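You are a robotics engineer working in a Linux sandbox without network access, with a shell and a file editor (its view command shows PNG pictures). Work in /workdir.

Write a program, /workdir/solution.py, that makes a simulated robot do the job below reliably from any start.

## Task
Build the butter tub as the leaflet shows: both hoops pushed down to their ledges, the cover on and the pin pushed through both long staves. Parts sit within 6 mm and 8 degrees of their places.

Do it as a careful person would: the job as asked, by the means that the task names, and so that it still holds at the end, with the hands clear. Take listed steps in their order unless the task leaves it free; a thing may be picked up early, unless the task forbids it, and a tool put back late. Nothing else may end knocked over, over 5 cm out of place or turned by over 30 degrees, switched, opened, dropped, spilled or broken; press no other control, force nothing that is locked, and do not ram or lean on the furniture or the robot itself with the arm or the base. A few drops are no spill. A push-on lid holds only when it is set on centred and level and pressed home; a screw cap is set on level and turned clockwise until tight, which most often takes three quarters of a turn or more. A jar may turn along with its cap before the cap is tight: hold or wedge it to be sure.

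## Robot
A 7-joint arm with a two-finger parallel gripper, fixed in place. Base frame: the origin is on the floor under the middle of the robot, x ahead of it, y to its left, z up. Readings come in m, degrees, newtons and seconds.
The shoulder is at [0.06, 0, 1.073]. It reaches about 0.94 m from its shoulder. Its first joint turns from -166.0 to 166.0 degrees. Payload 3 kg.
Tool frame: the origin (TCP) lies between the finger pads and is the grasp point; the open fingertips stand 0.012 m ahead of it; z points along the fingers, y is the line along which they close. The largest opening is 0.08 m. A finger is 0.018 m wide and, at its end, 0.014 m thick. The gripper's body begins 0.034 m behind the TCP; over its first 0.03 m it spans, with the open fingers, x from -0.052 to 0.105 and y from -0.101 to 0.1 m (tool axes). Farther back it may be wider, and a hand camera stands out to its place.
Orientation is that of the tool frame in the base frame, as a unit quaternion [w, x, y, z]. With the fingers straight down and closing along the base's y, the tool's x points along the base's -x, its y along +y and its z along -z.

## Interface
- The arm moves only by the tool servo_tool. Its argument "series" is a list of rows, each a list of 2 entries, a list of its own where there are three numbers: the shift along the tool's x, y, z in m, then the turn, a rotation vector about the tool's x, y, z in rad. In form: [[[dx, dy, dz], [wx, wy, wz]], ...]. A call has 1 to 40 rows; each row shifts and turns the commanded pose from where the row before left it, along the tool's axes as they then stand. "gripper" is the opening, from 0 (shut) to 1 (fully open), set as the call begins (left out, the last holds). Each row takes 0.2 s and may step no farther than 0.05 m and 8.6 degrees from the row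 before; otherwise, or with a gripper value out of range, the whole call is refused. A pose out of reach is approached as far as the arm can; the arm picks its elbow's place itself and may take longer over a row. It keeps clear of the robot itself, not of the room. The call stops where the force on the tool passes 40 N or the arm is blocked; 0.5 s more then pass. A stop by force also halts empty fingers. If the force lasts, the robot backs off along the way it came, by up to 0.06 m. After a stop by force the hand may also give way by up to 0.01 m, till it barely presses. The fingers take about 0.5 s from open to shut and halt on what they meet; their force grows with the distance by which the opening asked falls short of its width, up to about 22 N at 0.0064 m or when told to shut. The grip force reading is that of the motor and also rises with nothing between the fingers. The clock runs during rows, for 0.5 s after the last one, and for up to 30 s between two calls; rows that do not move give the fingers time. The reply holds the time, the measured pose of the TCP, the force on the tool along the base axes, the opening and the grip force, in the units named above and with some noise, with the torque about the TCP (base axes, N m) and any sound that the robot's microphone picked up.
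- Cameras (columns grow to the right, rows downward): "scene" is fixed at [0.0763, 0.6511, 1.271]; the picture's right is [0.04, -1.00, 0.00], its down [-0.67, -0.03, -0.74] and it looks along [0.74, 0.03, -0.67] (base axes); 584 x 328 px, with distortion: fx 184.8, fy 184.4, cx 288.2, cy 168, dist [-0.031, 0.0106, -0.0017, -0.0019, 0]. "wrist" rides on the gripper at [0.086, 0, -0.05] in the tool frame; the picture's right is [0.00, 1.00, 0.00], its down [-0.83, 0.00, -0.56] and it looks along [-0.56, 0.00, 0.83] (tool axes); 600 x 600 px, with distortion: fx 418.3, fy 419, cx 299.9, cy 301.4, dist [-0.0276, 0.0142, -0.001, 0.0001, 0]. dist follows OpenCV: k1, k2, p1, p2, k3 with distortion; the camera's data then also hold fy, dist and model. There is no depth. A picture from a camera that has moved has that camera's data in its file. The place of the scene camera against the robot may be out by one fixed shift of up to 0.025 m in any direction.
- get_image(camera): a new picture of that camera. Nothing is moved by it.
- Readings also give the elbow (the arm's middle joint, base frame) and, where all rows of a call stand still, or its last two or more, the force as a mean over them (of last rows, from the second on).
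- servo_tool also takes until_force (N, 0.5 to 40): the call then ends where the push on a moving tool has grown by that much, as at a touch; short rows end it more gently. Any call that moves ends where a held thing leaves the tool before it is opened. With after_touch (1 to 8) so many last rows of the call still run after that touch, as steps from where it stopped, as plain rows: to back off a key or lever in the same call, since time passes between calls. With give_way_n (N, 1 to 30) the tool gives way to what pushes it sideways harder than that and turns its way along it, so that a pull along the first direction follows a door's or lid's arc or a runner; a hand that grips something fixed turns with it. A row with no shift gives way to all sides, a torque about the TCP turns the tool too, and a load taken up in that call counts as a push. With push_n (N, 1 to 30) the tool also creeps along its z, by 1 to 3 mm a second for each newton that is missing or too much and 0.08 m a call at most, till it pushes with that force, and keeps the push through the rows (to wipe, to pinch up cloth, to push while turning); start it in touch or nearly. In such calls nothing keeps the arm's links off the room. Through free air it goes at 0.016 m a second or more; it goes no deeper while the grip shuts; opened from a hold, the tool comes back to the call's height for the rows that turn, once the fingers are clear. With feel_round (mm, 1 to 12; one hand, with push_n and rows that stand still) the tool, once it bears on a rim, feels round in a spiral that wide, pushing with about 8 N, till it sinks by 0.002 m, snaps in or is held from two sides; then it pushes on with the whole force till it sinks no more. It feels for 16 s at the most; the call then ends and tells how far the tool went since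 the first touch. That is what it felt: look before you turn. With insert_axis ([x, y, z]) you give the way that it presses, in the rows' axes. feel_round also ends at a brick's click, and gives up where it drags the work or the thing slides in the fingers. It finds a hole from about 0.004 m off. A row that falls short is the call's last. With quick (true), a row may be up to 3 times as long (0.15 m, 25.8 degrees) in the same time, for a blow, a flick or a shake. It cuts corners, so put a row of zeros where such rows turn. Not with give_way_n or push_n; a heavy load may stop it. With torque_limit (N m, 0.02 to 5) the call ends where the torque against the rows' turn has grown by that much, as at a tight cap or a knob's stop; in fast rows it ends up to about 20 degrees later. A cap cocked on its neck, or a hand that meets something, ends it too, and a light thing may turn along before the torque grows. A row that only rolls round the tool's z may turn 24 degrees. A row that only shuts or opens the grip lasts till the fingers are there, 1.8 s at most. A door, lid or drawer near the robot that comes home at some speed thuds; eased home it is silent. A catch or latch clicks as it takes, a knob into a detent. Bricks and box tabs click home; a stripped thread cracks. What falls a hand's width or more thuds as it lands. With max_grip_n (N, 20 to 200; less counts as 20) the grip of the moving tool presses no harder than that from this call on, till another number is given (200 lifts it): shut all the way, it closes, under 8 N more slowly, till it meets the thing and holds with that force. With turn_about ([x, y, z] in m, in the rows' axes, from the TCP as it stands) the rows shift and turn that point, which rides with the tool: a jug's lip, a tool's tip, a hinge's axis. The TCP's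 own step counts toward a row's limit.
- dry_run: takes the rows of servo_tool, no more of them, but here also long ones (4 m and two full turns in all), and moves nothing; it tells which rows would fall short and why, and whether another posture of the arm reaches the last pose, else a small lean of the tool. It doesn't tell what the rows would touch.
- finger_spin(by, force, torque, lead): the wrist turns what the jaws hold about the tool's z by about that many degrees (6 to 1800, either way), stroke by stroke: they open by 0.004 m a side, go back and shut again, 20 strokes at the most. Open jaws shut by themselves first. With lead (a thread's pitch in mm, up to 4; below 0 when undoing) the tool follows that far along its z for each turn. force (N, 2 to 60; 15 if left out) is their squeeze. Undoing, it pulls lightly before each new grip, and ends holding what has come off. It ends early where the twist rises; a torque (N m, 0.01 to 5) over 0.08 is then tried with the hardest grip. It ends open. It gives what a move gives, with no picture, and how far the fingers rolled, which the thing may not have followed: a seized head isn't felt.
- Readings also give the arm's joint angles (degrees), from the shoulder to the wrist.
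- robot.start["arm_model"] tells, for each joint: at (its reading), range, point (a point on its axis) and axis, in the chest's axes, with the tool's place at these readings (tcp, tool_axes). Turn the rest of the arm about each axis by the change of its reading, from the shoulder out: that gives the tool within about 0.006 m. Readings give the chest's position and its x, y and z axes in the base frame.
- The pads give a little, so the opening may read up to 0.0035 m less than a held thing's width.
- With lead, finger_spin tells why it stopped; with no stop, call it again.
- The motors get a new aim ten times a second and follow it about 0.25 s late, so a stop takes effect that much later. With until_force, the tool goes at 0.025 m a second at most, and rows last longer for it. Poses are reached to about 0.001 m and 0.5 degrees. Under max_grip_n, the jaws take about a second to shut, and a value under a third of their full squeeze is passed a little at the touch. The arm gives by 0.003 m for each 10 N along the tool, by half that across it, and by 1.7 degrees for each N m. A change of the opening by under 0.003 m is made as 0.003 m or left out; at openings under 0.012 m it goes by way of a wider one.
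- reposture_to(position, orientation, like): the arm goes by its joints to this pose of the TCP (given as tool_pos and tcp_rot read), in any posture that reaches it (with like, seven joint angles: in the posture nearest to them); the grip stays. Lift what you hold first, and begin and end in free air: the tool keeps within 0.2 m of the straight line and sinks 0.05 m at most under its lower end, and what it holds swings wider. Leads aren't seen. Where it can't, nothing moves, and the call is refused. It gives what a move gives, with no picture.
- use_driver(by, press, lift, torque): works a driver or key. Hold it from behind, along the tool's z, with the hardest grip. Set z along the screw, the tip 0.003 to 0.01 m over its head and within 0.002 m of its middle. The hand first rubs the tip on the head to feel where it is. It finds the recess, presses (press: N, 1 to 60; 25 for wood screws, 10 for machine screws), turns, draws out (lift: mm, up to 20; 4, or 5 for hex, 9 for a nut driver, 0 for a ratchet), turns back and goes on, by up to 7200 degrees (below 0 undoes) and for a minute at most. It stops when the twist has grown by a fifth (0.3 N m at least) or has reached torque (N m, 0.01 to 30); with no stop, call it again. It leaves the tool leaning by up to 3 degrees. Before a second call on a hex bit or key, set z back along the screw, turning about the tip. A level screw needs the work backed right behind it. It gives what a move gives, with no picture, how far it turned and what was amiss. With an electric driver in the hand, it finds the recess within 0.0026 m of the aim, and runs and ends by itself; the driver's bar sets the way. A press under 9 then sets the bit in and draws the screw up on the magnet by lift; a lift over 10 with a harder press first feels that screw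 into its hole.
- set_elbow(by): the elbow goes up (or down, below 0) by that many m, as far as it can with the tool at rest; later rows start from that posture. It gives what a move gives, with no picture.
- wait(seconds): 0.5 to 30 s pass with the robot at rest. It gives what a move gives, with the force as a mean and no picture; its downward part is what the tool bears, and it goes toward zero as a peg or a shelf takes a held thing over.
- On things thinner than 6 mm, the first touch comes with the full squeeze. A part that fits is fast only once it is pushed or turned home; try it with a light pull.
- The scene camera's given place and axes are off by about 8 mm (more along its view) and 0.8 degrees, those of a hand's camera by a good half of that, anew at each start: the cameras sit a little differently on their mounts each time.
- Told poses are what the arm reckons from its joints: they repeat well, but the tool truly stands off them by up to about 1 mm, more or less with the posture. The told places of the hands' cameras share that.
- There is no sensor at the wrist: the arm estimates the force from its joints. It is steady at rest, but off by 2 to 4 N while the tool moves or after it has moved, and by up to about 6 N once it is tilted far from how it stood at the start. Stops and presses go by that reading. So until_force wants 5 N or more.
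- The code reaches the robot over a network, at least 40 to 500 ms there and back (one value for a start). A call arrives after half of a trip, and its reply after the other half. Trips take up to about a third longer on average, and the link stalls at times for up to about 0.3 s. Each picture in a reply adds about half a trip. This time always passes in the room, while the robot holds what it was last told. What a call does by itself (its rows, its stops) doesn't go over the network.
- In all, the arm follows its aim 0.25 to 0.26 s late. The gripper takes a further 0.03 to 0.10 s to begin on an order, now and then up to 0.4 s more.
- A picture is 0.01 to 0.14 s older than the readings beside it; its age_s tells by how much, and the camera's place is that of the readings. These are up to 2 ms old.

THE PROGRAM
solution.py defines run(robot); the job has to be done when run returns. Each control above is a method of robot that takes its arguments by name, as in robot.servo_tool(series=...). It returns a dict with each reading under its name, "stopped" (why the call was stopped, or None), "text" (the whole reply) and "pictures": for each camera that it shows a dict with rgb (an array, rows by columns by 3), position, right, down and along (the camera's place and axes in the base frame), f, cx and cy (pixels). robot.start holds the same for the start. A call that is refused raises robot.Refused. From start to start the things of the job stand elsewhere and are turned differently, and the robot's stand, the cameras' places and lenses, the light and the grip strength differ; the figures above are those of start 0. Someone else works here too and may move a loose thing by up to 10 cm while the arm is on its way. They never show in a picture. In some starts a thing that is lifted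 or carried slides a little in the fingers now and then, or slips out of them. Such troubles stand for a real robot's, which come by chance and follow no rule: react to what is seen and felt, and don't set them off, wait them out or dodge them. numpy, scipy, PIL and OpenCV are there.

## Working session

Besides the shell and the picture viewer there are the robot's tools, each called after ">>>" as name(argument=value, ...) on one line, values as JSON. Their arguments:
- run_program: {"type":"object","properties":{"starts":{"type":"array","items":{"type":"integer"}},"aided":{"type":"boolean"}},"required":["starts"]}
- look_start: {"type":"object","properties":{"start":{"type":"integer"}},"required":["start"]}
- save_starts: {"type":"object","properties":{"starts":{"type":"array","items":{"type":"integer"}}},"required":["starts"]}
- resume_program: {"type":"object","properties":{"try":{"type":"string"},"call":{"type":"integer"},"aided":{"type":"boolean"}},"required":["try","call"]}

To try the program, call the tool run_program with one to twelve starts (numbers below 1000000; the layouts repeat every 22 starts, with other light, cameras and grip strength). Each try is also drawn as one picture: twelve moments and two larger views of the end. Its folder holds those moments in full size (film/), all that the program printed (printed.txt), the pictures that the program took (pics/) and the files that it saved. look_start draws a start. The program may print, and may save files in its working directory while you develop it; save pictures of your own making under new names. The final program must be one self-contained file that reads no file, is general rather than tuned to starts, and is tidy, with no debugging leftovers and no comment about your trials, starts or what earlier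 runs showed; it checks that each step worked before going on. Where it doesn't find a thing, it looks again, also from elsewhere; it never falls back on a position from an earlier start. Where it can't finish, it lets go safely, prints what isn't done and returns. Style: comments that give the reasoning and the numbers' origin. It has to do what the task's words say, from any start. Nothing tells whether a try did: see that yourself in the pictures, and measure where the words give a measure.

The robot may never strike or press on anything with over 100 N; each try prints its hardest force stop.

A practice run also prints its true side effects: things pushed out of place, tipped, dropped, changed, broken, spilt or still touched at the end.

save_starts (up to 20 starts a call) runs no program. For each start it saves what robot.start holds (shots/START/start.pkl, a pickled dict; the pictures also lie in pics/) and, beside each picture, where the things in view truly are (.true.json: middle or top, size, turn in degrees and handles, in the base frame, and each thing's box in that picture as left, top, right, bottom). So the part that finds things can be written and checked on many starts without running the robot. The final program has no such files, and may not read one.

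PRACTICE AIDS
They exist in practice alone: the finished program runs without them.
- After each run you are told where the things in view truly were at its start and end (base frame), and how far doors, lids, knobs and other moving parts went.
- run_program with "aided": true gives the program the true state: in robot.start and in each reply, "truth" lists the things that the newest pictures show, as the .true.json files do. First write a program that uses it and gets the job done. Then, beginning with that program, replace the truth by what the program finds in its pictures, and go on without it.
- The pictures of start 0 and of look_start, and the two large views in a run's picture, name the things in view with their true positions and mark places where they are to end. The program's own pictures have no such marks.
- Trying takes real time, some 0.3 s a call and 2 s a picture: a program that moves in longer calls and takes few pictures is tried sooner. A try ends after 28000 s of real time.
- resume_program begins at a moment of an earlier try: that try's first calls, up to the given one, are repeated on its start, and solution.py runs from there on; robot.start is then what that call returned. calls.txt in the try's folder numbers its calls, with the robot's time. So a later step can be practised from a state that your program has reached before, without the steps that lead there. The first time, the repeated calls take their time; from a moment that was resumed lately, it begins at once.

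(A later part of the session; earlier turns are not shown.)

```bash
cd /workdir/dev; cat src/20_parts.py src/30_arm.py
```

```text
# ------------------------------------------------------------------ the kit
# Sizes in mm, measured by fitting these same outlines to close pictures of the parts.


def loft(rings, caps=True):
    """Edges (start, end and both face normals) of a solid stacked from counter-clockwise rings along z."""
    S = np.asarray(rings, float) * MM
    nxt = np.roll(S, -1, 1)
    side = unit(np.cross(unit(nxt[1:] - S[:-1]), unit(S[1:] - nxt[:-1])))
    cap = np.tile(UP, (1, S.shape[1], 1))
    faces = np.concatenate([-cap if caps else side[:1], side, cap])
    groups = ((S, S[:-1]), (nxt, S[1:]), (faces[:-1], side), (faces[1:], np.roll(side, 1, 1)))
    return np.stack([np.concatenate([g.reshape(-1, 3) for g in group]) for group in groups], 1)


def outline(ring, z, inward=False):
    """The top edge of an upright wall; inward where the wall faces the ring's middle."""
    A = np.c_[ring, np.full(len(ring), z)] * MM
    B = np.roll(A, -1, 0)
    wall = np.cross(unit(B - A), UP)
    return np.stack([A, B, np.tile(UP, (len(A), 1)), -wall if inward else wall], 1)


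def circle(radius, n=48, phase=0.0):
    return radius * level_dir(phase + np.arange(n) * 2 * np.pi / n)[:, :2]


def rectangle(x, y):
    return np.array([(x[0], y[0]), (x[1], y[0]), (x[1], y[1]), (x[0], y[1])], float)


def at_height(ring, z):
    return np.c_[ring, np.full(len(ring), z)]


def carried(T, edges):
    return np.concatenate([apply(T, edges[:, :2]), edges[:, 2:] @ T[:3, :3].T], 1)


def ring_boxes(inner, outer, z, n=20):
    half = (inner + outer) / 2 * np.tan(np.pi / n)
    return placed(pose(rot(2, np.arange(n) * 2 * np.pi / n)),
                  np.array([box((inner, outer), (-half, half), z)]))[:, 0]


def disc_boxes(apothem, z, n=10):
    """A regular polygon as the union of the strips between its opposite sides."""
    half = apothem * np.tan(np.pi / n)
    return placed(pose(rot(2, np.arange(n // 2) * 2 * np.pi / n)),
                  np.array([box((-apothem, apothem), (-half, half), z)]))[:, 0]


class Shape:
    """A part's edges as sample points, the boxes round it, and boxes within it that hide its far edges."""

    def __init__(self, name, edges, boxes, core=NO_BOXES, step=0.006):
        self.name, self.boxes, self.core = name, np.array(boxes), np.array(core)
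        self.edges = edges = np.concatenate(edges)
        length = norm(edges[:, 1] - edges[:, 0], axis=1)
        bend = angle_between(edges[:, 2], edges[:, 3])
        keep = (length > 1.5 * MM) & (bend > 2 * DEG)
        edges, length, bend = edges[keep], length[keep], bend[keep]
        count = np.maximum(1, np.round(length / step)).astype(int)
        e = np.repeat(np.arange(len(edges)), count)
        f = np.concatenate([(np.arange(c) + 0.5) / c for c in count])[:, None]
        self.points = edges[e, 0] + f * (edges[e, 1] - edges[e, 0])
        self.along = unit(edges[e, 1] - edges[e, 0])
        self.normals = edges[e, 2:]
        self.length = (length / count)[e]
        # The facets of a round surface show only where they form its outline.
        self.crease = bend[e] > 32 * DEG
        tips = corners(self.boxes).reshape(-1, 3)
        self.middle = (tips.min(0) + tips.max(0)) / 2
        self.size = norm(tips - self.middle, axis=1).max()


def stave_shape(name, height):
    """Origin: foot of the flat inner face. x points out of the tub and z up the stave."""
    def section(z, thick, cut=0.0, inner=0.0):
        # The sides are bevelled by 18 degrees (ten staves); the outer face is an arc.
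        corner = thick - 3.1 * (56 + thick) / 70
        half = [17.5 + 0.325 * x - cut for x in (inner, corner)]
        arc = [(thick - (thick - corner) * s * s, half[1] * s, z) for s in np.linspace(-1, 1, 5)]
        return [(inner, half[0], z), (inner, -half[0], z)] + arc

    edges = [loft([section(0, 12.7, 2.7, 2.3), section(5.5, 14), section(52, 14), section(55, 11),
                   section(95, 11), section(98, 8), *[section(125, 8)] * (height > 125),
                   section(height - 5, 8), section(height, 6)])]
    if name == "long stave":
        for x, sign in ((0, -1), (8, 1)):
            rim = outline(circle(HOLE_RADIUS / MM, 12), 0, inward=True)
            edges.append(carried(pose(axes((sign, 0, 0), UP), (x * MM, 0, HOLE_HEIGHT)), rim))
    steps = ((14, 21, (0, 55)), (11, 20, (55, 98)), (8, 19.2, (98, height)))
    shape = Shape(name, edges, [box((0, t), (-w, w), z) for t, w, z in steps],
                  [box((0.4, t - 3.2), (-17.3, 17.3), (max(z[0] - 3, 5), z[1] - 3)) for t, _, z in steps])
    shape.height = height * MM
    # For rough searches: some points on the sharp edges, and the straight edges that a line
    # in space may be, each with the number of turns to try about it.
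    lengthwise = np.flatnonzero(shape.crease & (np.abs(shape.along[:, 2]) > 0.95))
    crosswise = np.flatnonzero(shape.crease & (np.abs(shape.along[:, 1]) > 0.9)
                               & (np.abs(np.abs(shape.points[:, 1]) - 0.011) < 0.006))
    crosswise = crosswise[np.abs(shape.points[crosswise, 2] - shape.middle[2]) > 0.058]
    shape.sparse = np.r_[lengthwise[::3], crosswise]
    y = shape.points[shape.sparse, 1]
    side = np.arange(len(y)) < len(lengthwise[::3])
    shape.regions = np.float32([side & (y > 0), side & (y < 0), ~side]).T
    runs = [((0, 17.5, 3), (0, 17.5, height)), ((10.9, 21, 5), (10.9, 21, 52)), ((8, 20.1, 55), (8, 20.1, 95)),
            ((11.5, 21.2, 5), (7.5, 20, 95)), ((11.5, 21.2, 5), (4, 19, height)), ((5.2, 19.2, 98), (5.2, 19.2, height))]
    shape.anchors = [(*(np.array(run) * (MM, side * MM, MM)), 48) for run in runs for side in (-1, 1)]
    shape.anchors += [(*(np.array([(x, -18, z), (x, 18, z)]) * MM), 120)
                      for x, z in ((2, 0), (11, 3), (11, 53), (8, 96), (2, height))]
    return shape


@lru_cache(maxsize=None)
def crown_shape(stave, free_sides):
    """Joints hardly show, so a stave in the tub is known by its top and by its free sides (1 toward y, -1 away)."""
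    y, z = stave.edges[:, :2, 1], stave.edges[:, :2, 2]
    at_side = np.abs(y).min(1) > 0.017
    shows = np.where(at_side, np.isin(np.sign(y[:, 0]), free_sides) & (z.min(1) > 0.05) | (z.max(1) > 0.13), z.min(1) > 0.119)
    return Shape(stave.name, [stave.edges[shows]], stave.boxes, stave.core, step=0.005)


def hoop_shape(name, inner):
    """Origin: middle of the lower rim. The wall is 4.5 mm thick and 17 mm high."""
    outer = inner + 4.5
    rims = np.concatenate([outline(circle(outer), 17), outline(circle(inner), 17, inward=True)])
    lower = carried(pose(rot(0, np.pi), (0, 0, 17 * MM)), rims)
    shape = Shape(name, [rims, lower], ring_boxes(inner, outer, (0, 17)),
                  ring_boxes(inner + 1, outer - 1.5, (1, 16)), step=0.009)
    shape.radius = (inner + outer) / 2 * MM
    return shape


def cover_shape():
    """Origin: middle of the plug's underside. x runs along the handle, from flat to flat."""
    first = np.arccos(53.5 / 63)
    angles = np.linspace(first, np.pi - first, 11)
    rim = 63 * level_dir(np.r_[angles, angles + np.pi])[:, :2]
    handle = rectangle((-39.9, 39.9), (-7.9, 7.9))
    edges = [loft([at_height(rim, 8.4), at_height(rim, 17)]),
             loft([at_height(handle, 17), at_height(handle, 31.6)], caps=False)]
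    grip = box((-40, 40), (-8, 8), (17, 32))
    boxes = [grip, box((-53.5, 53.5), (-40, 40), (0, 17)), box((-42, 42), (-54, 54), (0, 17)),
             box((-25, 25), (-62, 62), (8, 17))]
    core = [grown(grip, -MM), box((-52, 52), (-33, 33), (9, 16.5)), box((-33, 33), (-52, 52), (9, 16.5))]
    return Shape("cover", edges, boxes, core, step=0.008)


def pin_shape():
    """Origin: the tip. z runs to the head."""
    profile = ((3, 0), (5, 5), (5, 145), (9.9, 145.01), (9.9, 171.5))
    return Shape("pin", [loft([at_height(circle(r, 20), z) for r, z in profile])],
                 [box((-5, 5), (-5, 5), (0, 145)), box((-9.5, 9.5), (-9.5, 9.5), (145, 171.5))],
                 [box((-3.3, 3.3), (-3.3, 3.3), (1, 146)), box((-6.8, 6.8), (-6.8, 6.8), (145.5, 171))])


def bottom_shape(rim):
    """Origin: middle of the underside. x points at one of the ten flats of the floor."""
    floor = circle(53.1 / np.cos(np.pi / 10), 10, np.pi / 10)
    edges = [outline(floor, 26), outline(circle(74.5), 28), outline(circle(71.05), 28, inward=True)]
    return Shape("tub bottom", edges if rim else edges[:1],
                 np.concatenate([ring_boxes(71, 74.5, (0, 28)), disc_boxes(54.5, (0, 26))]),
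                 np.concatenate([ring_boxes(71.3, 73.3, (0, 27)), disc_boxes(52.3, (0, 25))]), step=0.008)


def board_shape(rim):
    """Origin: on the board's face where the tub belongs. The two racks lie toward -x."""
    edges = [outline(rectangle((-430, 430), (-215, 115)), -1.8)] * rim      # below its eased corner
    boxes = [box((-430, 430), (-215, 115), (-12, 0))]
    for y in RACK_ROWS:
        edges.append(outline(rectangle((-400, -130), (y - 31, y + 31)), RACK_HEIGHT))
        boxes.append(box((-400, -130), (y - 31, y + 31), (0, RACK_HEIGHT)))
        edges += [outline(rectangle((x - 8, x + 8), (y - 23.5, y + 23.5)), RACK_HEIGHT, inward=True)
                  for x in RACK_SLOTS]
    rests = [box((x - 5, x + 5), (-175, -145), (0, 17.5)) for x in (-50, 30)]       # for the pin
    # Between its slots a rack is solid.
    ends = np.r_[-400, np.add.outer(RACK_SLOTS, (-8, 8)).ravel(), -130].reshape(-1, 2)
    core = [box(x, (y - 31, y + 31), (0, RACK_HEIGHT)) for x in ends for y in RACK_ROWS]
    core += [box((-400, -130), (y + s * 23.5, y + s * 31), (0, RACK_HEIGHT)) for s in (-1, 1) for y in RACK_ROWS]
    # The rests are solid up to their notches.
    core += [box((x - 5, x + 5), (-174, -146), (0, 12)) for x in (-50, 30)]
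    return Shape("board", edges, boxes + rests, grown(np.array(boxes[:1] + core), -MM), step=0.012)


RACK_ROWS, RACK_SLOTS, RACK_HEIGHT = (5, -135), (-375, -320, -265, -210, -155), 21.5
BOARD_THICKNESS = 0.010
HOLE_HEIGHT, HOLE_RADIUS = 0.158, 0.0062
SHORT, LONG = stave_shape("short stave", 125), stave_shape("long stave", 180)
LIGHT_HOOP, DARK_HOOP = hoop_shape("light hoop", 66.6), hoop_shape("dark hoop", 63.6)
BOTTOM, FLOOR = bottom_shape(rim=True), bottom_shape(rim=False)
BOARD, RACKS = board_shape(rim=True), board_shape(rim=False)
COVER, PIN = cover_shape(), pin_shape()


class Part:
    """A shape and the pose at which it was last seen."""

    def __init__(self, shape, T, score=0.0):
        self.shape, self.T, self.score = shape, T, score
        self.gain = self.lead = self.shown = 0.0
        self.failed = []        # grasps that did not hold, as tool poses in the part's frame
        self.slides = []        # the poses to which it was to be slid since it was last carried
        self.shoves = 0         # how often it was moved only to make room
        self.doubts = 0         # how many close looks running did not bear it out

    @property
    def boxes(self):
        return placed(self.T, self.shape.boxes)

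    @property
    def middle(self):
        return apply(self.T, self.shape.middle)


def boxes_of(parts):
    return np.concatenate([NO_BOXES] + [part.boxes for part in parts])


# ------------------------------------------------------------------ the arm's kinematics and bulk
# Link vectors with all joints at 0, as they follow from robot.start["arm_model"].

SHOULDER = np.array([0.06, 0.0, 1.073])
UPPER_ARM = np.array([0.0825, 0.0, 0.316])
FOREARM = np.array([-0.0825, 0.0, 0.384])
WRIST_TO_TCP = np.array([-0.088, 0.0, 0.207])
LIMITS = DEG * np.array([[-164, 164], [-99, 99], [-164, 164], [6, 174],
                         [-164, 164], [-33, 179], [-209, 119]], float)
FULL_OPENING = 0.08

# The hand in the tool frame. The outer spans are the data sheet's; the steps
# between them were measured in pictures of the hand.
HAND = np.array([
    box((-21, 21), (-101, 101), (-64, -34)),     # body, near the fingers
    box((-26, 26), (-104, 102), (-104, -64)),    # body, behind
    box((-32, 32), (-70, 70), (-104, -76)),      # body, round the flange
    box((-52, -20), (-23, 23), (-95, -46)),      # box on its back
    box((72, 106), (-17, 17), (-85, -44)),       # camera
    box((30, 80), (-8, 8), (-108, -66)),         # camera's stalk
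    box((-45, 45), (-102, 45), (-158, -100)),    # flange with its grip
])
WRIST_BULK = np.array([box((-132, 48), (-56, 56), (-82, 51))])
FOREARM_BULK = np.array([box((-56, 56), (-60, 130), (-260, 53))])
# The robot's own column, the pole on the back left corner of its stand, and that stand, in the base frame.
ROBOT_BULK = np.array([box((-160, 150), (-95, 95), (700, 1200)), box((-200, -145), (142, 198), (700, 1800)),
                       box((-160, 160), (-150, 150), (600, 760))])
# The wrist camera in the tool frame: its right, down and along axes and its place.
CAMERA = pose(axes((-0.56, 0, 0.83), (0, 1, 0)), (0.086, 0, -0.05))


def fingers(opening):
    """Each finger as three boxes: it is 14 mm thick at its end and 27 mm at its root."""
    y = opening / 2 / MM
    return np.array([box((-w, w), (s * y, s * (y + thick)), z) for s in (-1, 1)
                     for w, thick, z in ((9, 14, (0, 12)), (9.5, 18, (-12, 0)), (11, 27, (-34, -12)))])


def hand_boxes(opening):
    return np.concatenate([fingers(opening), HAND])


def chain(q):
    """The frames after each joint, and the places of elbow, wrist and TCP."""
    frames = [rot(2, q[..., 0])]
    for joint, axis in enumerate((1, 2, 1, 2, 1, 2), 1):
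        frames.append(frames[-1] @ rot(axis, q[..., joint]))
    elbow = SHOULDER + frames[2] @ UPPER_ARM
    wrist = elbow + frames[3] @ FOREARM
    return frames, elbow, wrist, wrist + frames[5] @ WRIST_TO_TCP


def tool_pose(q):
    frames, _, _, tcp = chain(q)
    return pose(frames[6], tcp)


def joint_axes(q):
    """The direction of each joint's axis, and a point on it."""
    frames, elbow, wrist, tcp = chain(q)
    return np.array([F[:, 2 - k % 2] for k, F in enumerate(frames)]), np.array([SHOULDER] * 3 + [elbow, wrist, wrist, tcp])


def clears_pole(q):
    """The arm itself keeps the middle of its elbow 0.15 m from the pole's axis."""
    return norm((chain(q)[1] - ROBOT_BULK[1, 3])[..., :2], axis=-1) > 0.158


def link_boxes(q):
    frames, _, wrist, _ = chain(q)
    return np.concatenate([placed(pose(frames[5], wrist), WRIST_BULK),
                           placed(pose(frames[4], wrist), FOREARM_BULK)], -3)


def joint_room(q):
    return np.minimum(q - LIMITS[:, 0], LIMITS[:, 1] - q)


def posture_cost(q):
    """Low for an upright elbow, far from the joints' stops and from full stretch (joint 4 at 27 degrees)."""
    return (0.5 * q[..., 2] ** 2 + 0.1 * q[..., 4] ** 2
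            + 15 * (np.maximum(0, 0.35 - joint_room(q)) ** 2).sum(-1)
            + 8 * np.maximum(0, 55 * DEG - q[..., 3]) ** 2)


def in_reach(T):
    """A quick test for many poses: the flange, 0.207 m behind the TCP, gets no farther than 0.8 m from the shoulder."""
    return norm(T[..., :3, 3] - WRIST_TO_TCP[2] * T[..., :3, 2] - SHOULDER, axis=-1) < 0.8


def postures(T, steps=110):
    """All postures that reach a pose, best first. For a given joint 7 the rest has a closed form."""
    q7 = np.linspace(*LIMITS[6], steps)
    R6 = T[:3, :3] @ rot(2, -q7)
    to_wrist = T[:3, 3] - R6 @ WRIST_TO_TCP - SHOULDER
    a, b = norm(UPPER_ARM), norm(FOREARM)
    straight = np.arctan2(UPPER_ARM[0], UPPER_ARM[2]) - np.arctan2(FOREARM[0], FOREARM[2])
    with np.errstate(invalid="ignore"):
        q4 = straight + np.arccos((dot(to_wrist, to_wrist) - a * a - b * b) / (2 * a * b))
        in4 = rot(1, -q4) @ UPPER_ARM + FOREARM
        in6 = (to_wrist[:, None] @ R6)[:, 0]
        q5 = np.arcsin(-in6[:, 1] / in4[:, 0])
    k = np.tile(np.flatnonzero(np.isfinite(q5)), 2)
    q5 = q5[k]
    q5[len(k) // 2:] = -q5[len(k) // 2:] % (2 * np.pi) - np.pi
    q6 = np.arctan2(in4[k, 0] * np.cos(q5), in4[k, 2]) - np.arctan2(in6[k, 0], in6[k, 2])
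    q6 = (q6 + np.pi / 2) % (2 * np.pi) - np.pi / 2
    R3 = R6[k] @ rot(1, -q6) @ rot(2, -q5) @ rot(1, -q4[k])
    q = np.concatenate([np.stack([
        np.arctan2(s * R3[:, 1, 2], s * R3[:, 0, 2]), s * np.arccos(np.clip(R3[:, 2, 2], -1, 1)),
        np.arctan2(s * R3[:, 2, 1], -s * R3[:, 2, 0]), q4[k], q5, q6, q7[k]], -1) for s in (1, -1)])
    q = q[(joint_room(q).min(1) > 6 * DEG) & (q[:, 3] > 36 * DEG) & (np.abs(q[:, 2]) < 75 * DEG)]
    q = q[clears_pole(q)]
    return q[np.argsort(posture_cost(q))]


def few_postures(T):
    """Up to four of the better postures for a pose, which differ well from one another."""
    q = postures(T)
    return q[::min(7, len(q) // 4 + 1)][:4]


def follow(q, poses):
    """The postures along close-set poses by least joint motion, as the servo goes; None if it cannot."""
    out = []
    for T in poses:
        before = q
        for _ in range(10):
            frames, _, _, tcp = chain(q)
            E = T[:3, :3] @ frames[6].T
            error = np.r_[T[:3, 3] - tcp, (E - E.T)[[2, 0, 1], [1, 2, 0]] / 2]
            if norm(error) < 0.002:
                break
            spin, pivots = joint_axes(q)
            J = np.hstack([np.cross(spin, tcp - pivots), spin]).T
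            free = J.T * np.clip(joint_room(q) / (14 * DEG), 0, 1)[:, None] ** 4       # a joint near its stop does less
            q = q + free @ np.linalg.solve(J @ free + 2e-5 * np.eye(6), error)
        else:
            return None
        if joint_room(q).min() < 2 * DEG or q[3] < 32 * DEG or np.abs(q - before).max() > 25 * DEG:
            return None
        out.append(q)
    return np.array(out) if clears_pole(np.array(out)).all() else None
```

```bash
cd /workdir/dev; cat src/70_scene.py
```

```text
# ------------------------------------------------------------------ what stands where

KIT = {LONG: 2, SHORT: 8, LIGHT_HOOP: 1, DARK_HOOP: 1, COVER: 1, PIN: 1}
STAVES, HOOPS = (LONG, SHORT), (LIGHT_HOOP, DARK_HOOP)
HOOPED_LEAN = -0.7      # degrees; a hoop draws the staves in till their joints are shut


def stave_for(k):
    """The kind of stave that belongs in the k-th of the ten places round the tub."""
    return SHORT if k % 5 else LONG


def below(z):
    return np.array([box((-2000, 2000), (-2000, 2000), (z / MM - 300, z / MM))])


def out_from_shoulder(points):
    return norm((points - SHOULDER)[..., :2], axis=-1)


class Scene:
    """The parts as last seen, and the ways to look at them."""

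    def __init__(self, arm):
        self.arm = arm
        self.tub = self.board = self.leaflet = None
        self.surveyed = False
        self.loose = []             # parts that lie about
        self.built = {}             # parts in their places, by the place's name
        self.pushed = set()         # the kinds of hoop that were felt on their ledges
        self.strays = np.zeros((0, 2, 3))       # edges of whatever else stands up from the table
        self.phantoms = []          # finds that close looks did not bear out
        self.misses = []            # where a part would not go down
        self.rounds = 0             # how often it has looked round again
        self.views = []             # pictures taken since the hand last touched anything
        # Till the table is known, the hand keeps above the height at which it started.
        self.unknown = below(min(arm.T[2, 3] - 0.04, SHOULDER[2] - 0.06))

    @property
    def floor(self):
        return self.tub.T[2, 3] - BOARD_THICKNESS

    @property
    def clutter(self):
        return np.concatenate([NO_BOXES] + [post(line, self.floor) for line in self.strays])

    def parts(self, *without):
        fixtures = [p for p in (self.tub, self.board, self.leaflet) if p]
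        return [p for p in fixtures + self.loose + list(self.built.values()) if p not in without]

    def obstacles(self, *without):
        table = below(self.floor) if self.board else NO_BOXES
        return np.concatenate([ROBOT_BULK, table, self.unknown, self.clutter, boxes_of(self.parts(*without))])

    def missing(self, shape):
        return KIT[shape] - sum(p.shape is shape for p in self.parts())

    def on_board(self, *point):
        return apply(self.board.T, point)

    def look(self, eye, target, rolls=None):
        view = look(self.arm, eye, target, self.obstacles(), rolls)
        if view:
            self.views.append(view)
        return view

    def find_tub(self):
        """Sweep the hand camera round from on high till it shows the tub's bottom."""
        tub = spot_tub(self.arm.picture())
        self.arm.servo(shifted(self.arm.T, max(0.03, SHOULDER[2] + 0.02 - self.arm.T[2, 3]) * UP))
        for reach, azimuth in [(r, a * DEG) for r in (0.55, 0.35, 0.75) for a in (20, 60, 100, -20, -60, -100)]:
            if tub.score > 0.55:
                break
            way = level_dir(azimuth)
            view = self.look(SHOULDER + 0.75 * reach * way + 0.16 * UP, SHOULDER + reach * way - 0.35 * UP)
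            tub = spot_tub(view) if view else tub
        if tub.score <= 0.55:
            raise Trouble("the tub's bottom is not to be seen")
        self.tub = tub

    def find_board(self):
        """See the tub from several sides, which gives a first calibration; then find the board."""
        tub = self.tub
        # The leaflet on its stand is the tallest thing near the work, at 0.26 m.
        self.unknown = below(tub.T[2, 3] + 0.265)
        inward = heading(SHOULDER - tub.middle) + 0.4 * np.sin(2 * self.rounds)
        sightings = []
        for side, lean, roll in ((0, 0.17, 0), (75, 0.15, 70), (-75, 0.15, -70), (0, 0.01, 130), (0, 0.06, -130)):
            eye = tub.middle + lean * level_dir(inward + side * DEG) + 0.35 * UP
            view = self.look(eye, tub.middle, (roll + np.array([0, -25, 25, -50, 50])) * DEG)
            own = view and spot_tub(view)
            if own and own.score > 0.5 and norm(own.middle - tub.middle) < 0.15:
                own.T = nearest_turn(own.T, (sightings[0][2] if sightings else own).T, 36 * DEG)
                sightings.append((0, view, own))
        if len(sightings) < 3:
            self.rounds += 1
            raise Trouble("the tub's bottom is not to be seen from enough sides")
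        tub.T = sightings[0][2].T
        calibrate(self.arm.calibration, [tub], sightings)
        self.views = [view for _, view, _ in sightings]
        self.board = find_board(tub, self.views)
        if not self.board:
            self.rounds += 1
            raise Trouble("the board is not to be seen")
        tub.T = nearest_turn(tub.T, self.board.T, 36 * DEG)

    def recalibrate(self, views):
        """Many views of the racks and the tub fix the camera's place to a few tenths of a millimetre."""
        for reaches in ((10, 7, 4, 2), (7, 4, 2), (5, 3, 2)):
            parts = [self.tub, self.board]
            sightings = [(k, view, rate(fit(Part(p.shape, p.T), [view], reaches=reaches, stiffness=LOOSE / 4), [view]))
                         for k, p in enumerate(parts) for view in views]
            calibrate(self.arm.calibration, parts, [s for s in sightings if s[2].score > 0.3])

    def scan(self, stations):
        """Look from each station; each later round stands 0.04 m off to another side."""
        aside = 0.04 * level_dir(2.4 * self.rounds) * (self.rounds > 0)
        for eye, target in stations:
            self.look(self.on_board(*eye) + aside, self.on_board(*target))

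    def survey(self):
        """Look over the whole board and find the kit's parts and all that stands about."""
        self.find_tub()
        self.find_board()
        self.scan(RIGHT_STATIONS)
        self.recalibrate(self.views)
        self.leaflet = find_leaflet(space_lines(self.views, self.floor, self.floor + 0.3)[0], self.board)
        if self.leaflet:
            self.unknown = below(self.floor + 0.2)      # a long stave may stand anywhere
        self.scan(STAVE_STATIONS)
        self.recalibrate(self.views)
        self.search(self.views)
        self.comb()
        self.unknown, self.surveyed = NO_BOXES, True

    def comb(self):
        """The hand could run into a stave that stands unseen, so missing ones are sought first, most where odd edges show."""
        spots = [self.on_board(x, y, 0) for x, y in product((-0.47, -0.33, -0.19, -0.05), (-0.13, 0.05))]
        while spots and any(self.missing(shape) > 0 for shape in STAVES):
            hints = np.concatenate([self.strays.reshape(-1, 3), [part.middle for part in self.parts()]])
            spots.sort(key=lambda spot: np.exp(-(norm((hints - spot)[:, :2], axis=1) / 0.1) ** 2).sum())
            self.look_round(spots.pop(), 0.16)

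    def search(self, views):
        """Find the missing parts in these views; what else stands up in them is kept as clutter."""
        lines, votes = space_lines(views, self.floor - 4 * MM, self.floor + 0.3)
        near = (np.abs(apply(inv(self.board.T), lines.mean(1))[:, :2] - (-0.05, 0)) < (0.7, 0.35)).all(1)
        lines, votes = lines[near], votes[near]
        for shape, x in product((LIGHT_HOOP, DARK_HOOP, COVER), (0.3, -0.3)):
            if self.missing(shape):
                self.adopt([find_flat(shape, views, self.parts(), self.on_board(x, 0, 0), 0.38, self.floor)])
        wanted = self.missing(LONG) + self.missing(SHORT)
        if wanted > 0:
            x, y = np.meshgrid(np.arange(-0.66, 0.36, 0.003), np.arange(-0.26, 0.26, 0.003))
            grid = np.float32(apply(self.board.T, np.dstack([x, y, 0 * x])))
            self.adopt(find_staves(lines, views, self.parts(), self.floor, grid, wanted))
        if self.missing(PIN):
            self.adopt(find_pins(views, self.parts(), self.on_board(0, 0, 0), 0.62, self.floor))
        odd = (votes >= 3) & (lines[..., 2].max(1) > self.floor + 0.025) & unexplained(lines, self.parts(), 6 * MM)
        unseen = sum(view.shows(self.strays.mean(1)) for view in views) < 4
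        self.strays = np.concatenate([lines[odd], self.strays[unseen & unexplained(self.strays, self.parts(), 6 * MM)]])

    def adopt(self, finds):
        """Take finds for parts of the kit. One that has proved false before has to be very clear."""
        for part in filter(None, finds):
            refuted = any(p.shape is part.shape and norm(p.middle - part.middle) < 0.015 for p in self.phantoms)
            if (part.shape in STAVES or self.missing(part.shape)) and (part.score > 0.55 or not refuted):
                self.loose.append(part)

    def review(self, views):
        """Bring the known parts up to date with these views, forget those that have gone, and seek the missing."""
        self.refit_board(showing(views, self.on_board(-0.265, -0.065, 0), 4))
        near = showing(views, self.tub.middle + 0.1 * UP, 7)
        if len(near) > 2:
            for k in self.review_tub(near, 0.2):
                if LIGHT_HOOP not in self.built:        # staves within a hoop cannot go anywhere
                    self.forget(self.built[k])
        for part in self.loose + [self.built[shape] for shape in (COVER, PIN) if shape in self.built]:
            near = showing(views, part.middle, 6)
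            if len(near) > 2 and not self.update(part, near, 0.36):
                self.forget(part)
        if len(views) > 2:
            self.search(views)
        self.sort_out()

    def review_tub(self, views, least):
        """Refit the tub, its staves and its hoops; gives the places of the staves that the views do not bear out."""
        found, doubtful = self.refit_tub(views), []
        for k in (0, 5) if COVER in self.built else range(10):
            shape, stave = stave_for(k), self.built.get(k)
            if stave or self.missing(shape):
                cover = near_boxes(self.tub, views, solid(self.parts(stave)))
                fits = [rate(fit(Part(self.crown(k), groove_place(self, k, lean).T), views, cover, (5, 3, 2), SLIDING), views, cover)
                        for lean in ([HOOPED_LEAN] if self.pushed else (0, 2, -2, -4, -6, -8))]
                # An empty place scores about 0.1, a stave 0.4 to 0.8. Most staves stand upright.
                crown = max(fits, key=lambda f: f.score + 0.1 * (f is fits[0]))
                if crown.score > (least if stave else 0.4):
                    self.built[k] = stave = stave or Part(shape, crown.T)
                    stave.T, stave.score = crown.T, crown.score
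                elif stave and crown.shown > 150:
                    doubtful.append(k)
        for shape in self.pushed:
            hoop = self.built[shape]
            hoop.T = self.tub.T @ pose(p=HOME[shape] * UP)
            hoop.T = self.refit(hoop, views, (3, 2), SLIDING).T
        if not self.refit_tub(views) and not found:
            raise Trouble("the tub is not to be seen")
        return doubtful

    def sort_out(self):
        """Parts that have come to their places count as built, and those that have left them as loose."""
        others = self.loose + [self.built.pop(shape) for shape in (COVER, PIN) if shape in self.built]
        self.loose = []
        for part in others:
            name = place_of(self, part)
            if name is None or name in self.built:
                self.loose.append(part)
            else:
                self.built[name] = part

    def forget(self, part):
        self.loose = [p for p in self.loose if p is not part]
        self.built = {name: p for name, p in self.built.items() if p is not part}

    def rise(self):
        """Go up out of the work, and keep above it: a long stave may stand anywhere now."""
        self.views = []
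        if self.arm.T[2, 3] < self.floor + 0.2:
            self.arm.feel(shifted(self.arm.T, (self.floor + 0.22 - self.arm.T[2, 3]) * UP), force=12, step=0.02)
        self.unknown = below(self.floor + 0.2)

    def look_round(self, point, wide=0.13):
        """Look at a place from all sides, from above anything that may stand there now."""
        self.rise()
        middle = np.r_[point[:2], self.floor + 0.02]
        start = heading(self.arm.T[:3, 3] - middle)
        for k in range(7):
            way = level_dir(start + k * 2 * np.pi / 7)
            self.look(middle + wide * way + 0.31 * UP, middle + 0.25 * wide * way)
        self.review(self.views)
        self.unknown = NO_BOXES

    def look_into_tub(self):
        """Three pictures from above, which show the tops of all the staves; once there are hoops, more from the side."""
        top = self.tub.T[:3, 3] + SHORT_TOP * UP
        start, wide = heading(self.arm.T[:3, 3] - top), 0.14 if self.pushed else 0.09
        eyes = [top + wide * level_dir(start + k * 120 * DEG) + 0.21 * UP for k in range(3)]
        return list(filter(None, (self.look(eye, top - 0.02 * UP) for eye in eyes)))

    def look_at_holes(self):
        """Fit the long staves to pictures from where the pin comes, which show both holes."""
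        holes = apply(self.tub.T, HOLE_HEIGHT * UP)
        eyes = [holes + self.tub.T[:3, :3] @ (0.15 * level_dir(a * DEG) + 0.09 * UP) for a in (-30, 0, 30)]
        views = list(filter(None, (self.look(eye, holes) for eye in eyes)))
        if len(views) > 1:
            self.review_tub(views, 0.3)
            for k in (0, 5):
                stave = self.built[k]
                crown = fit(Part(self.crown(k), stave.T), views, solid(self.parts(stave)), (4, 3, 2, 2), LEVEL)
                stave.T = crown.T if norm(crown.middle - stave.middle) < 2.5 * MM else stave.T

    def look_everywhere(self):
        self.rise()
        self.rounds += 1
        self.scan(RIGHT_STATIONS + STAVE_STATIONS)
        self.review(self.views)
        self.unknown = NO_BOXES

    def inspect(self, part, count=2, distance=0.22):
        """Take close pictures of a part from sides that show much of it and lie well apart."""
        ways = np.array([np.cos(e) * level_dir(a) + np.sin(e) * UP
                         for e in (48 * DEG, 68 * DEG) for a in np.arange(10) * 36 * DEG])
        eyes = part.middle + distance * ways
        points, cover = apply(part.T, part.shape.points[::4]), boxes_of(self.parts(part, self.board, self.tub))
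        merit = np.array([1 - hidden(eye, points, cover).mean() for eye in eyes])
        merit += 0.4 * np.abs(ways @ part.T[:3, 0]) * (part.shape in STAVES) - 8 * np.maximum(0, out_from_shoulder(eyes) - 0.7)
        views = []
        for _ in range(count + 3):
            spread = np.min([angle_between(ways, v.eye - part.middle) for v in views] + [np.full(len(ways), 45 * DEG)], 0)
            k = np.argmax(merit + 1.5 * spread - 0.4 * norm(eyes - self.arm.T[:3, 3], axis=1))
            merit[k] = -np.inf
            views += filter(None, [self.look(eyes[k], part.middle)])
            if len(views) == count:
                break
        return views

    def refit(self, part, views, reaches=(5, 3, 2, 2), stiffness=LOOSE):
        """A copy of the part fitted to the views, with the other parts in the way."""
        cover = near_boxes(part, views, solid(self.parts(part)))
        return rate(fit(Part(part.shape, part.T), views, cover, reaches, stiffness), views, cover)

    def stand_under(self, shape, T):
        """The height of what an upright stave stands on. Its steps look alike, so pictures alone may miss it by 3 mm."""
        foot = T[:3, 3]
        if shape not in STAVES or T[2, 2] < np.cos(8 * DEG):
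            return None
        in_tub = norm((foot - self.tub.T[:3, 3])[:2]) < 0.07
        height = self.floor + BOARD_THICKNESS * within(apply(inv(self.board.T), foot), BOARD_AREA) + GROOVE_FLOOR * in_tub
        return height if abs(foot[2] - height) < 7 * MM else None

    def sunken(self, part):
        """Whether the part would reach into the board or the table, by more than a fit can be off."""
        points = apply(part.T, part.shape.points)
        ground = self.floor + BOARD_THICKNESS * within(apply(inv(self.board.T), points), BOARD_AREA, 6 * MM)
        return (points[:, 2] < ground - 4.5 * MM).any()

    def update(self, part, views, least=0.42):
        """Fit a part anew from where it was; False if the views do not bear it out there or close by."""
        cover = near_boxes(part, views, solid(self.parts(part)))

        def attempt(T, reaches):
            stand = self.stand_under(part.shape, T)
            if stand is None:
                return rate(fit(Part(part.shape, T), views, cover, reaches), views, cover)
            return rate(fit(Part(part.shape, shifted(T, (stand - T[2, 3]) * UP)), views, cover, reaches, STANDING), views, cover)

        fits = [attempt(part.T, (3, 2, 2)), attempt(part.T, (10, 7, 4, 3, 2, 2))]
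        if max(f.score for f in fits) < 0.66:
            steps = [d * MM * axis for axis in part.T[:3, :3].T for d in (-7, 7)]
            steps += [d * MM * part.T[:3, 0 if part.shape is COVER else 2] for d in (-28, -16, 16, 28)]
            fits += ([settle_pin(part.T, views, cover)] if part.shape is PIN
                     else [attempt(shifted(part.T, step), (8, 5, 3, 2, 2)) for step in steps])
        best = likeliest_fit([f for f in fits if not self.sunken(f)], part.T)
        if best and part.shape in STAVES and part in self.loose and len(views) > 1:
            turned = best_turn(best, views, cover)
            best = turned if turned.gain > 1.1 * best.gain and not self.sunken(turned) else best
        if best and best.score > least:
            part.T, part.score = best.T, best.score
            return True
        # A part that the others hide cannot be said to have gone.
        return attempt(part.T, ()).shown < 60 * len(views)

    def crown(self, k):
        return crown_shape(stave_for(k), tuple(side for side in (-1, 1) if (k + side) % 10 not in self.built))

    def whole_tub(self):
        """The tub's bottom and what shows of the parts on it, as one part. A hoop counts once it is down."""
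        own = inv(self.tub.T)
        parts = {name: p for name, p in self.built.items() if name not in HOOPS or name in self.pushed}
        edges = [carried(own @ p.T, (self.crown(name) if p.shape in STAVES else p.shape).edges) for name, p in parts.items()
                 if p.shape is not SHORT or COVER not in parts]
        return Part(Shape("tub", edges + [BOTTOM.edges], BOTTOM.boxes, placed(own, solid([self.tub, *parts.values()]))), self.tub.T)

    def refit_tub(self, views, cover=NO_BOXES):
        """The tub slides on the board at a nudge, and what is built on it goes along. False if it is not found.

        A single view cannot tell how it is turned; with several it is sought farther off as well.
        """
        whole = self.whole_tub()
        cover = np.concatenate([cover, near_boxes(whole, views, solid(self.loose))])

        def attempt(T):
            stiffness = SLIDING * [1, 1, 1, 1, 1, 1 if len(views) > 1 else 1e4]
            return rate(fit(Part(whole.shape, T), views, cover, (5, 4, 3, 2, 2), stiffness), views, cover)

        tub = attempt(whole.T)
        if tub.shown < 400:
            return True
        if tub.score < 0.3 and len(views) > 1:
            tub = max([tub] + [attempt(T) for T in slid_poses(whole, views, 0.12, 32 * DEG)], key=lambda p: p.score)
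        if not self.built:      # the floor's ten flats look alike
            tub.T = nearest_turn(tub.T, self.board.T, 36 * DEG)
        self.tub.score = tub.score
        if tub.score < 0.22 or (len(views) == 1 and norm(tub.middle - whole.middle) > 3 * MM):
            return False
        for part in self.built.values():
            part.T = tub.T @ inv(self.tub.T) @ part.T
        self.tub.T = tub.T
        return True

    def refit_board(self, views, cover=NO_BOXES):
        """The board, too, may be pushed along with all that lies on it. It is known by its racks."""
        board, cover = self.board, np.concatenate([cover, solid(self.parts(self.board))])

        def attempt(T, reaches=(8, 5, 3, 2, 2)):
            return rate(fit(Part(RACKS, T), views, cover, reaches, SLIDING), views, cover)

        unmoved = attempt(board.T, ())
        if unmoved.shown < 800 or unmoved.score > 0.5:
            return
        racks = attempt(board.T)
        if racks.score < 0.45:      # by less than half the slots' spacing, since they look alike
            racks = max([racks] + [attempt(T) for T in slid_poses(unmoved, views, 0.026, 3 * DEG)], key=lambda p: p.gain)
        if racks.score > max(0.45, unmoved.score + 0.15) and norm(racks.middle - unmoved.middle) > 2 * MM:
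            motion = racks.T @ inv(board.T)
            for part in [p for p in self.parts(self.leaflet) if within(apply(inv(board.T), p.middle), BOARD_AREA)]:
                part.T = motion @ part.T

    def check(self, part):
        """Look closely at a part, unless that has just been done; if it has gone, look for it."""
        close = [v for v in self.views if norm(v.eye - part.middle) < 0.28 and angle_between(v.T[:3, 2], part.middle - v.eye) < 15 * DEG]
        views = close if len(close) > 1 else self.inspect(part)
        self.refit_board(views)
        if len(views) > 1 and self.update(part, views):
            part.doubts = 0
            return views
        part.doubts += 1
        if part.doubts > 1:
            self.forget(part)
            self.phantoms.append(part)
        self.look_round(part.middle)
        raise Trouble(f"the {part.shape.name} was not where it had been seen")


def post(line, floor):
    """A box from the table up to a line in space."""
    way = (line[1] - line[0]) * [1, 1, 0]
    half = norm(way) / 2 / MM + 3
    return placed(pose(rot(2, heading(way)), (*line.mean(0)[:2], floor)),
                  np.array([box((-half, half), (-3, 3), (0, (line[:, 2].max() - floor) / MM + 2))]))


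# Eye and target in the board's frame. These show the leaflet's stand and what lies right of the tub.
RIGHT_STATIONS = ([((x, -0.08, 0.39), (0.9 * x, 0.16, 0.03)) for x in (0.0, 0.15, 0.3, 0.45)]
                  + [((x, -0.2, 0.36), (0.9 * x + 0.05, -0.1, 0)) for x in (0.55, 0.42)]
                  + [((x, -0.26, 0.37), (x + 0.03, -0.08, 0)) for x in (0.28, 0.12)])
# Slanting views from the front and along the racks, which show standing
# staves, and views from above. Neighbours are some 0.13 m apart, so that each place is in five or more of them.
STAVE_STATIONS = ([((x, -0.34, 0.31), (x - 0.02, -0.06, 0.02)) for x in (0.0, -0.14, -0.28, -0.42)]
                  + [((-0.58, -0.22, 0.33), (-0.42, -0.06, 0.02))]
                  + [((x, -0.1, 0.37), (x - 0.03, -0.04, 0)) for x in (-0.52, -0.39, -0.26, -0.13)]
                  + [((-0.06, 0.0, 0.3), (-0.28, 0.0, 0.02))]
                  + [((x, 0.06, 0.35), (x - 0.03, 0.05, 0)) for x in (-0.18, -0.31, -0.44)]
                  + [((-0.5, 0.0, 0.31), (-0.26, 0.0, 0.02))])
```

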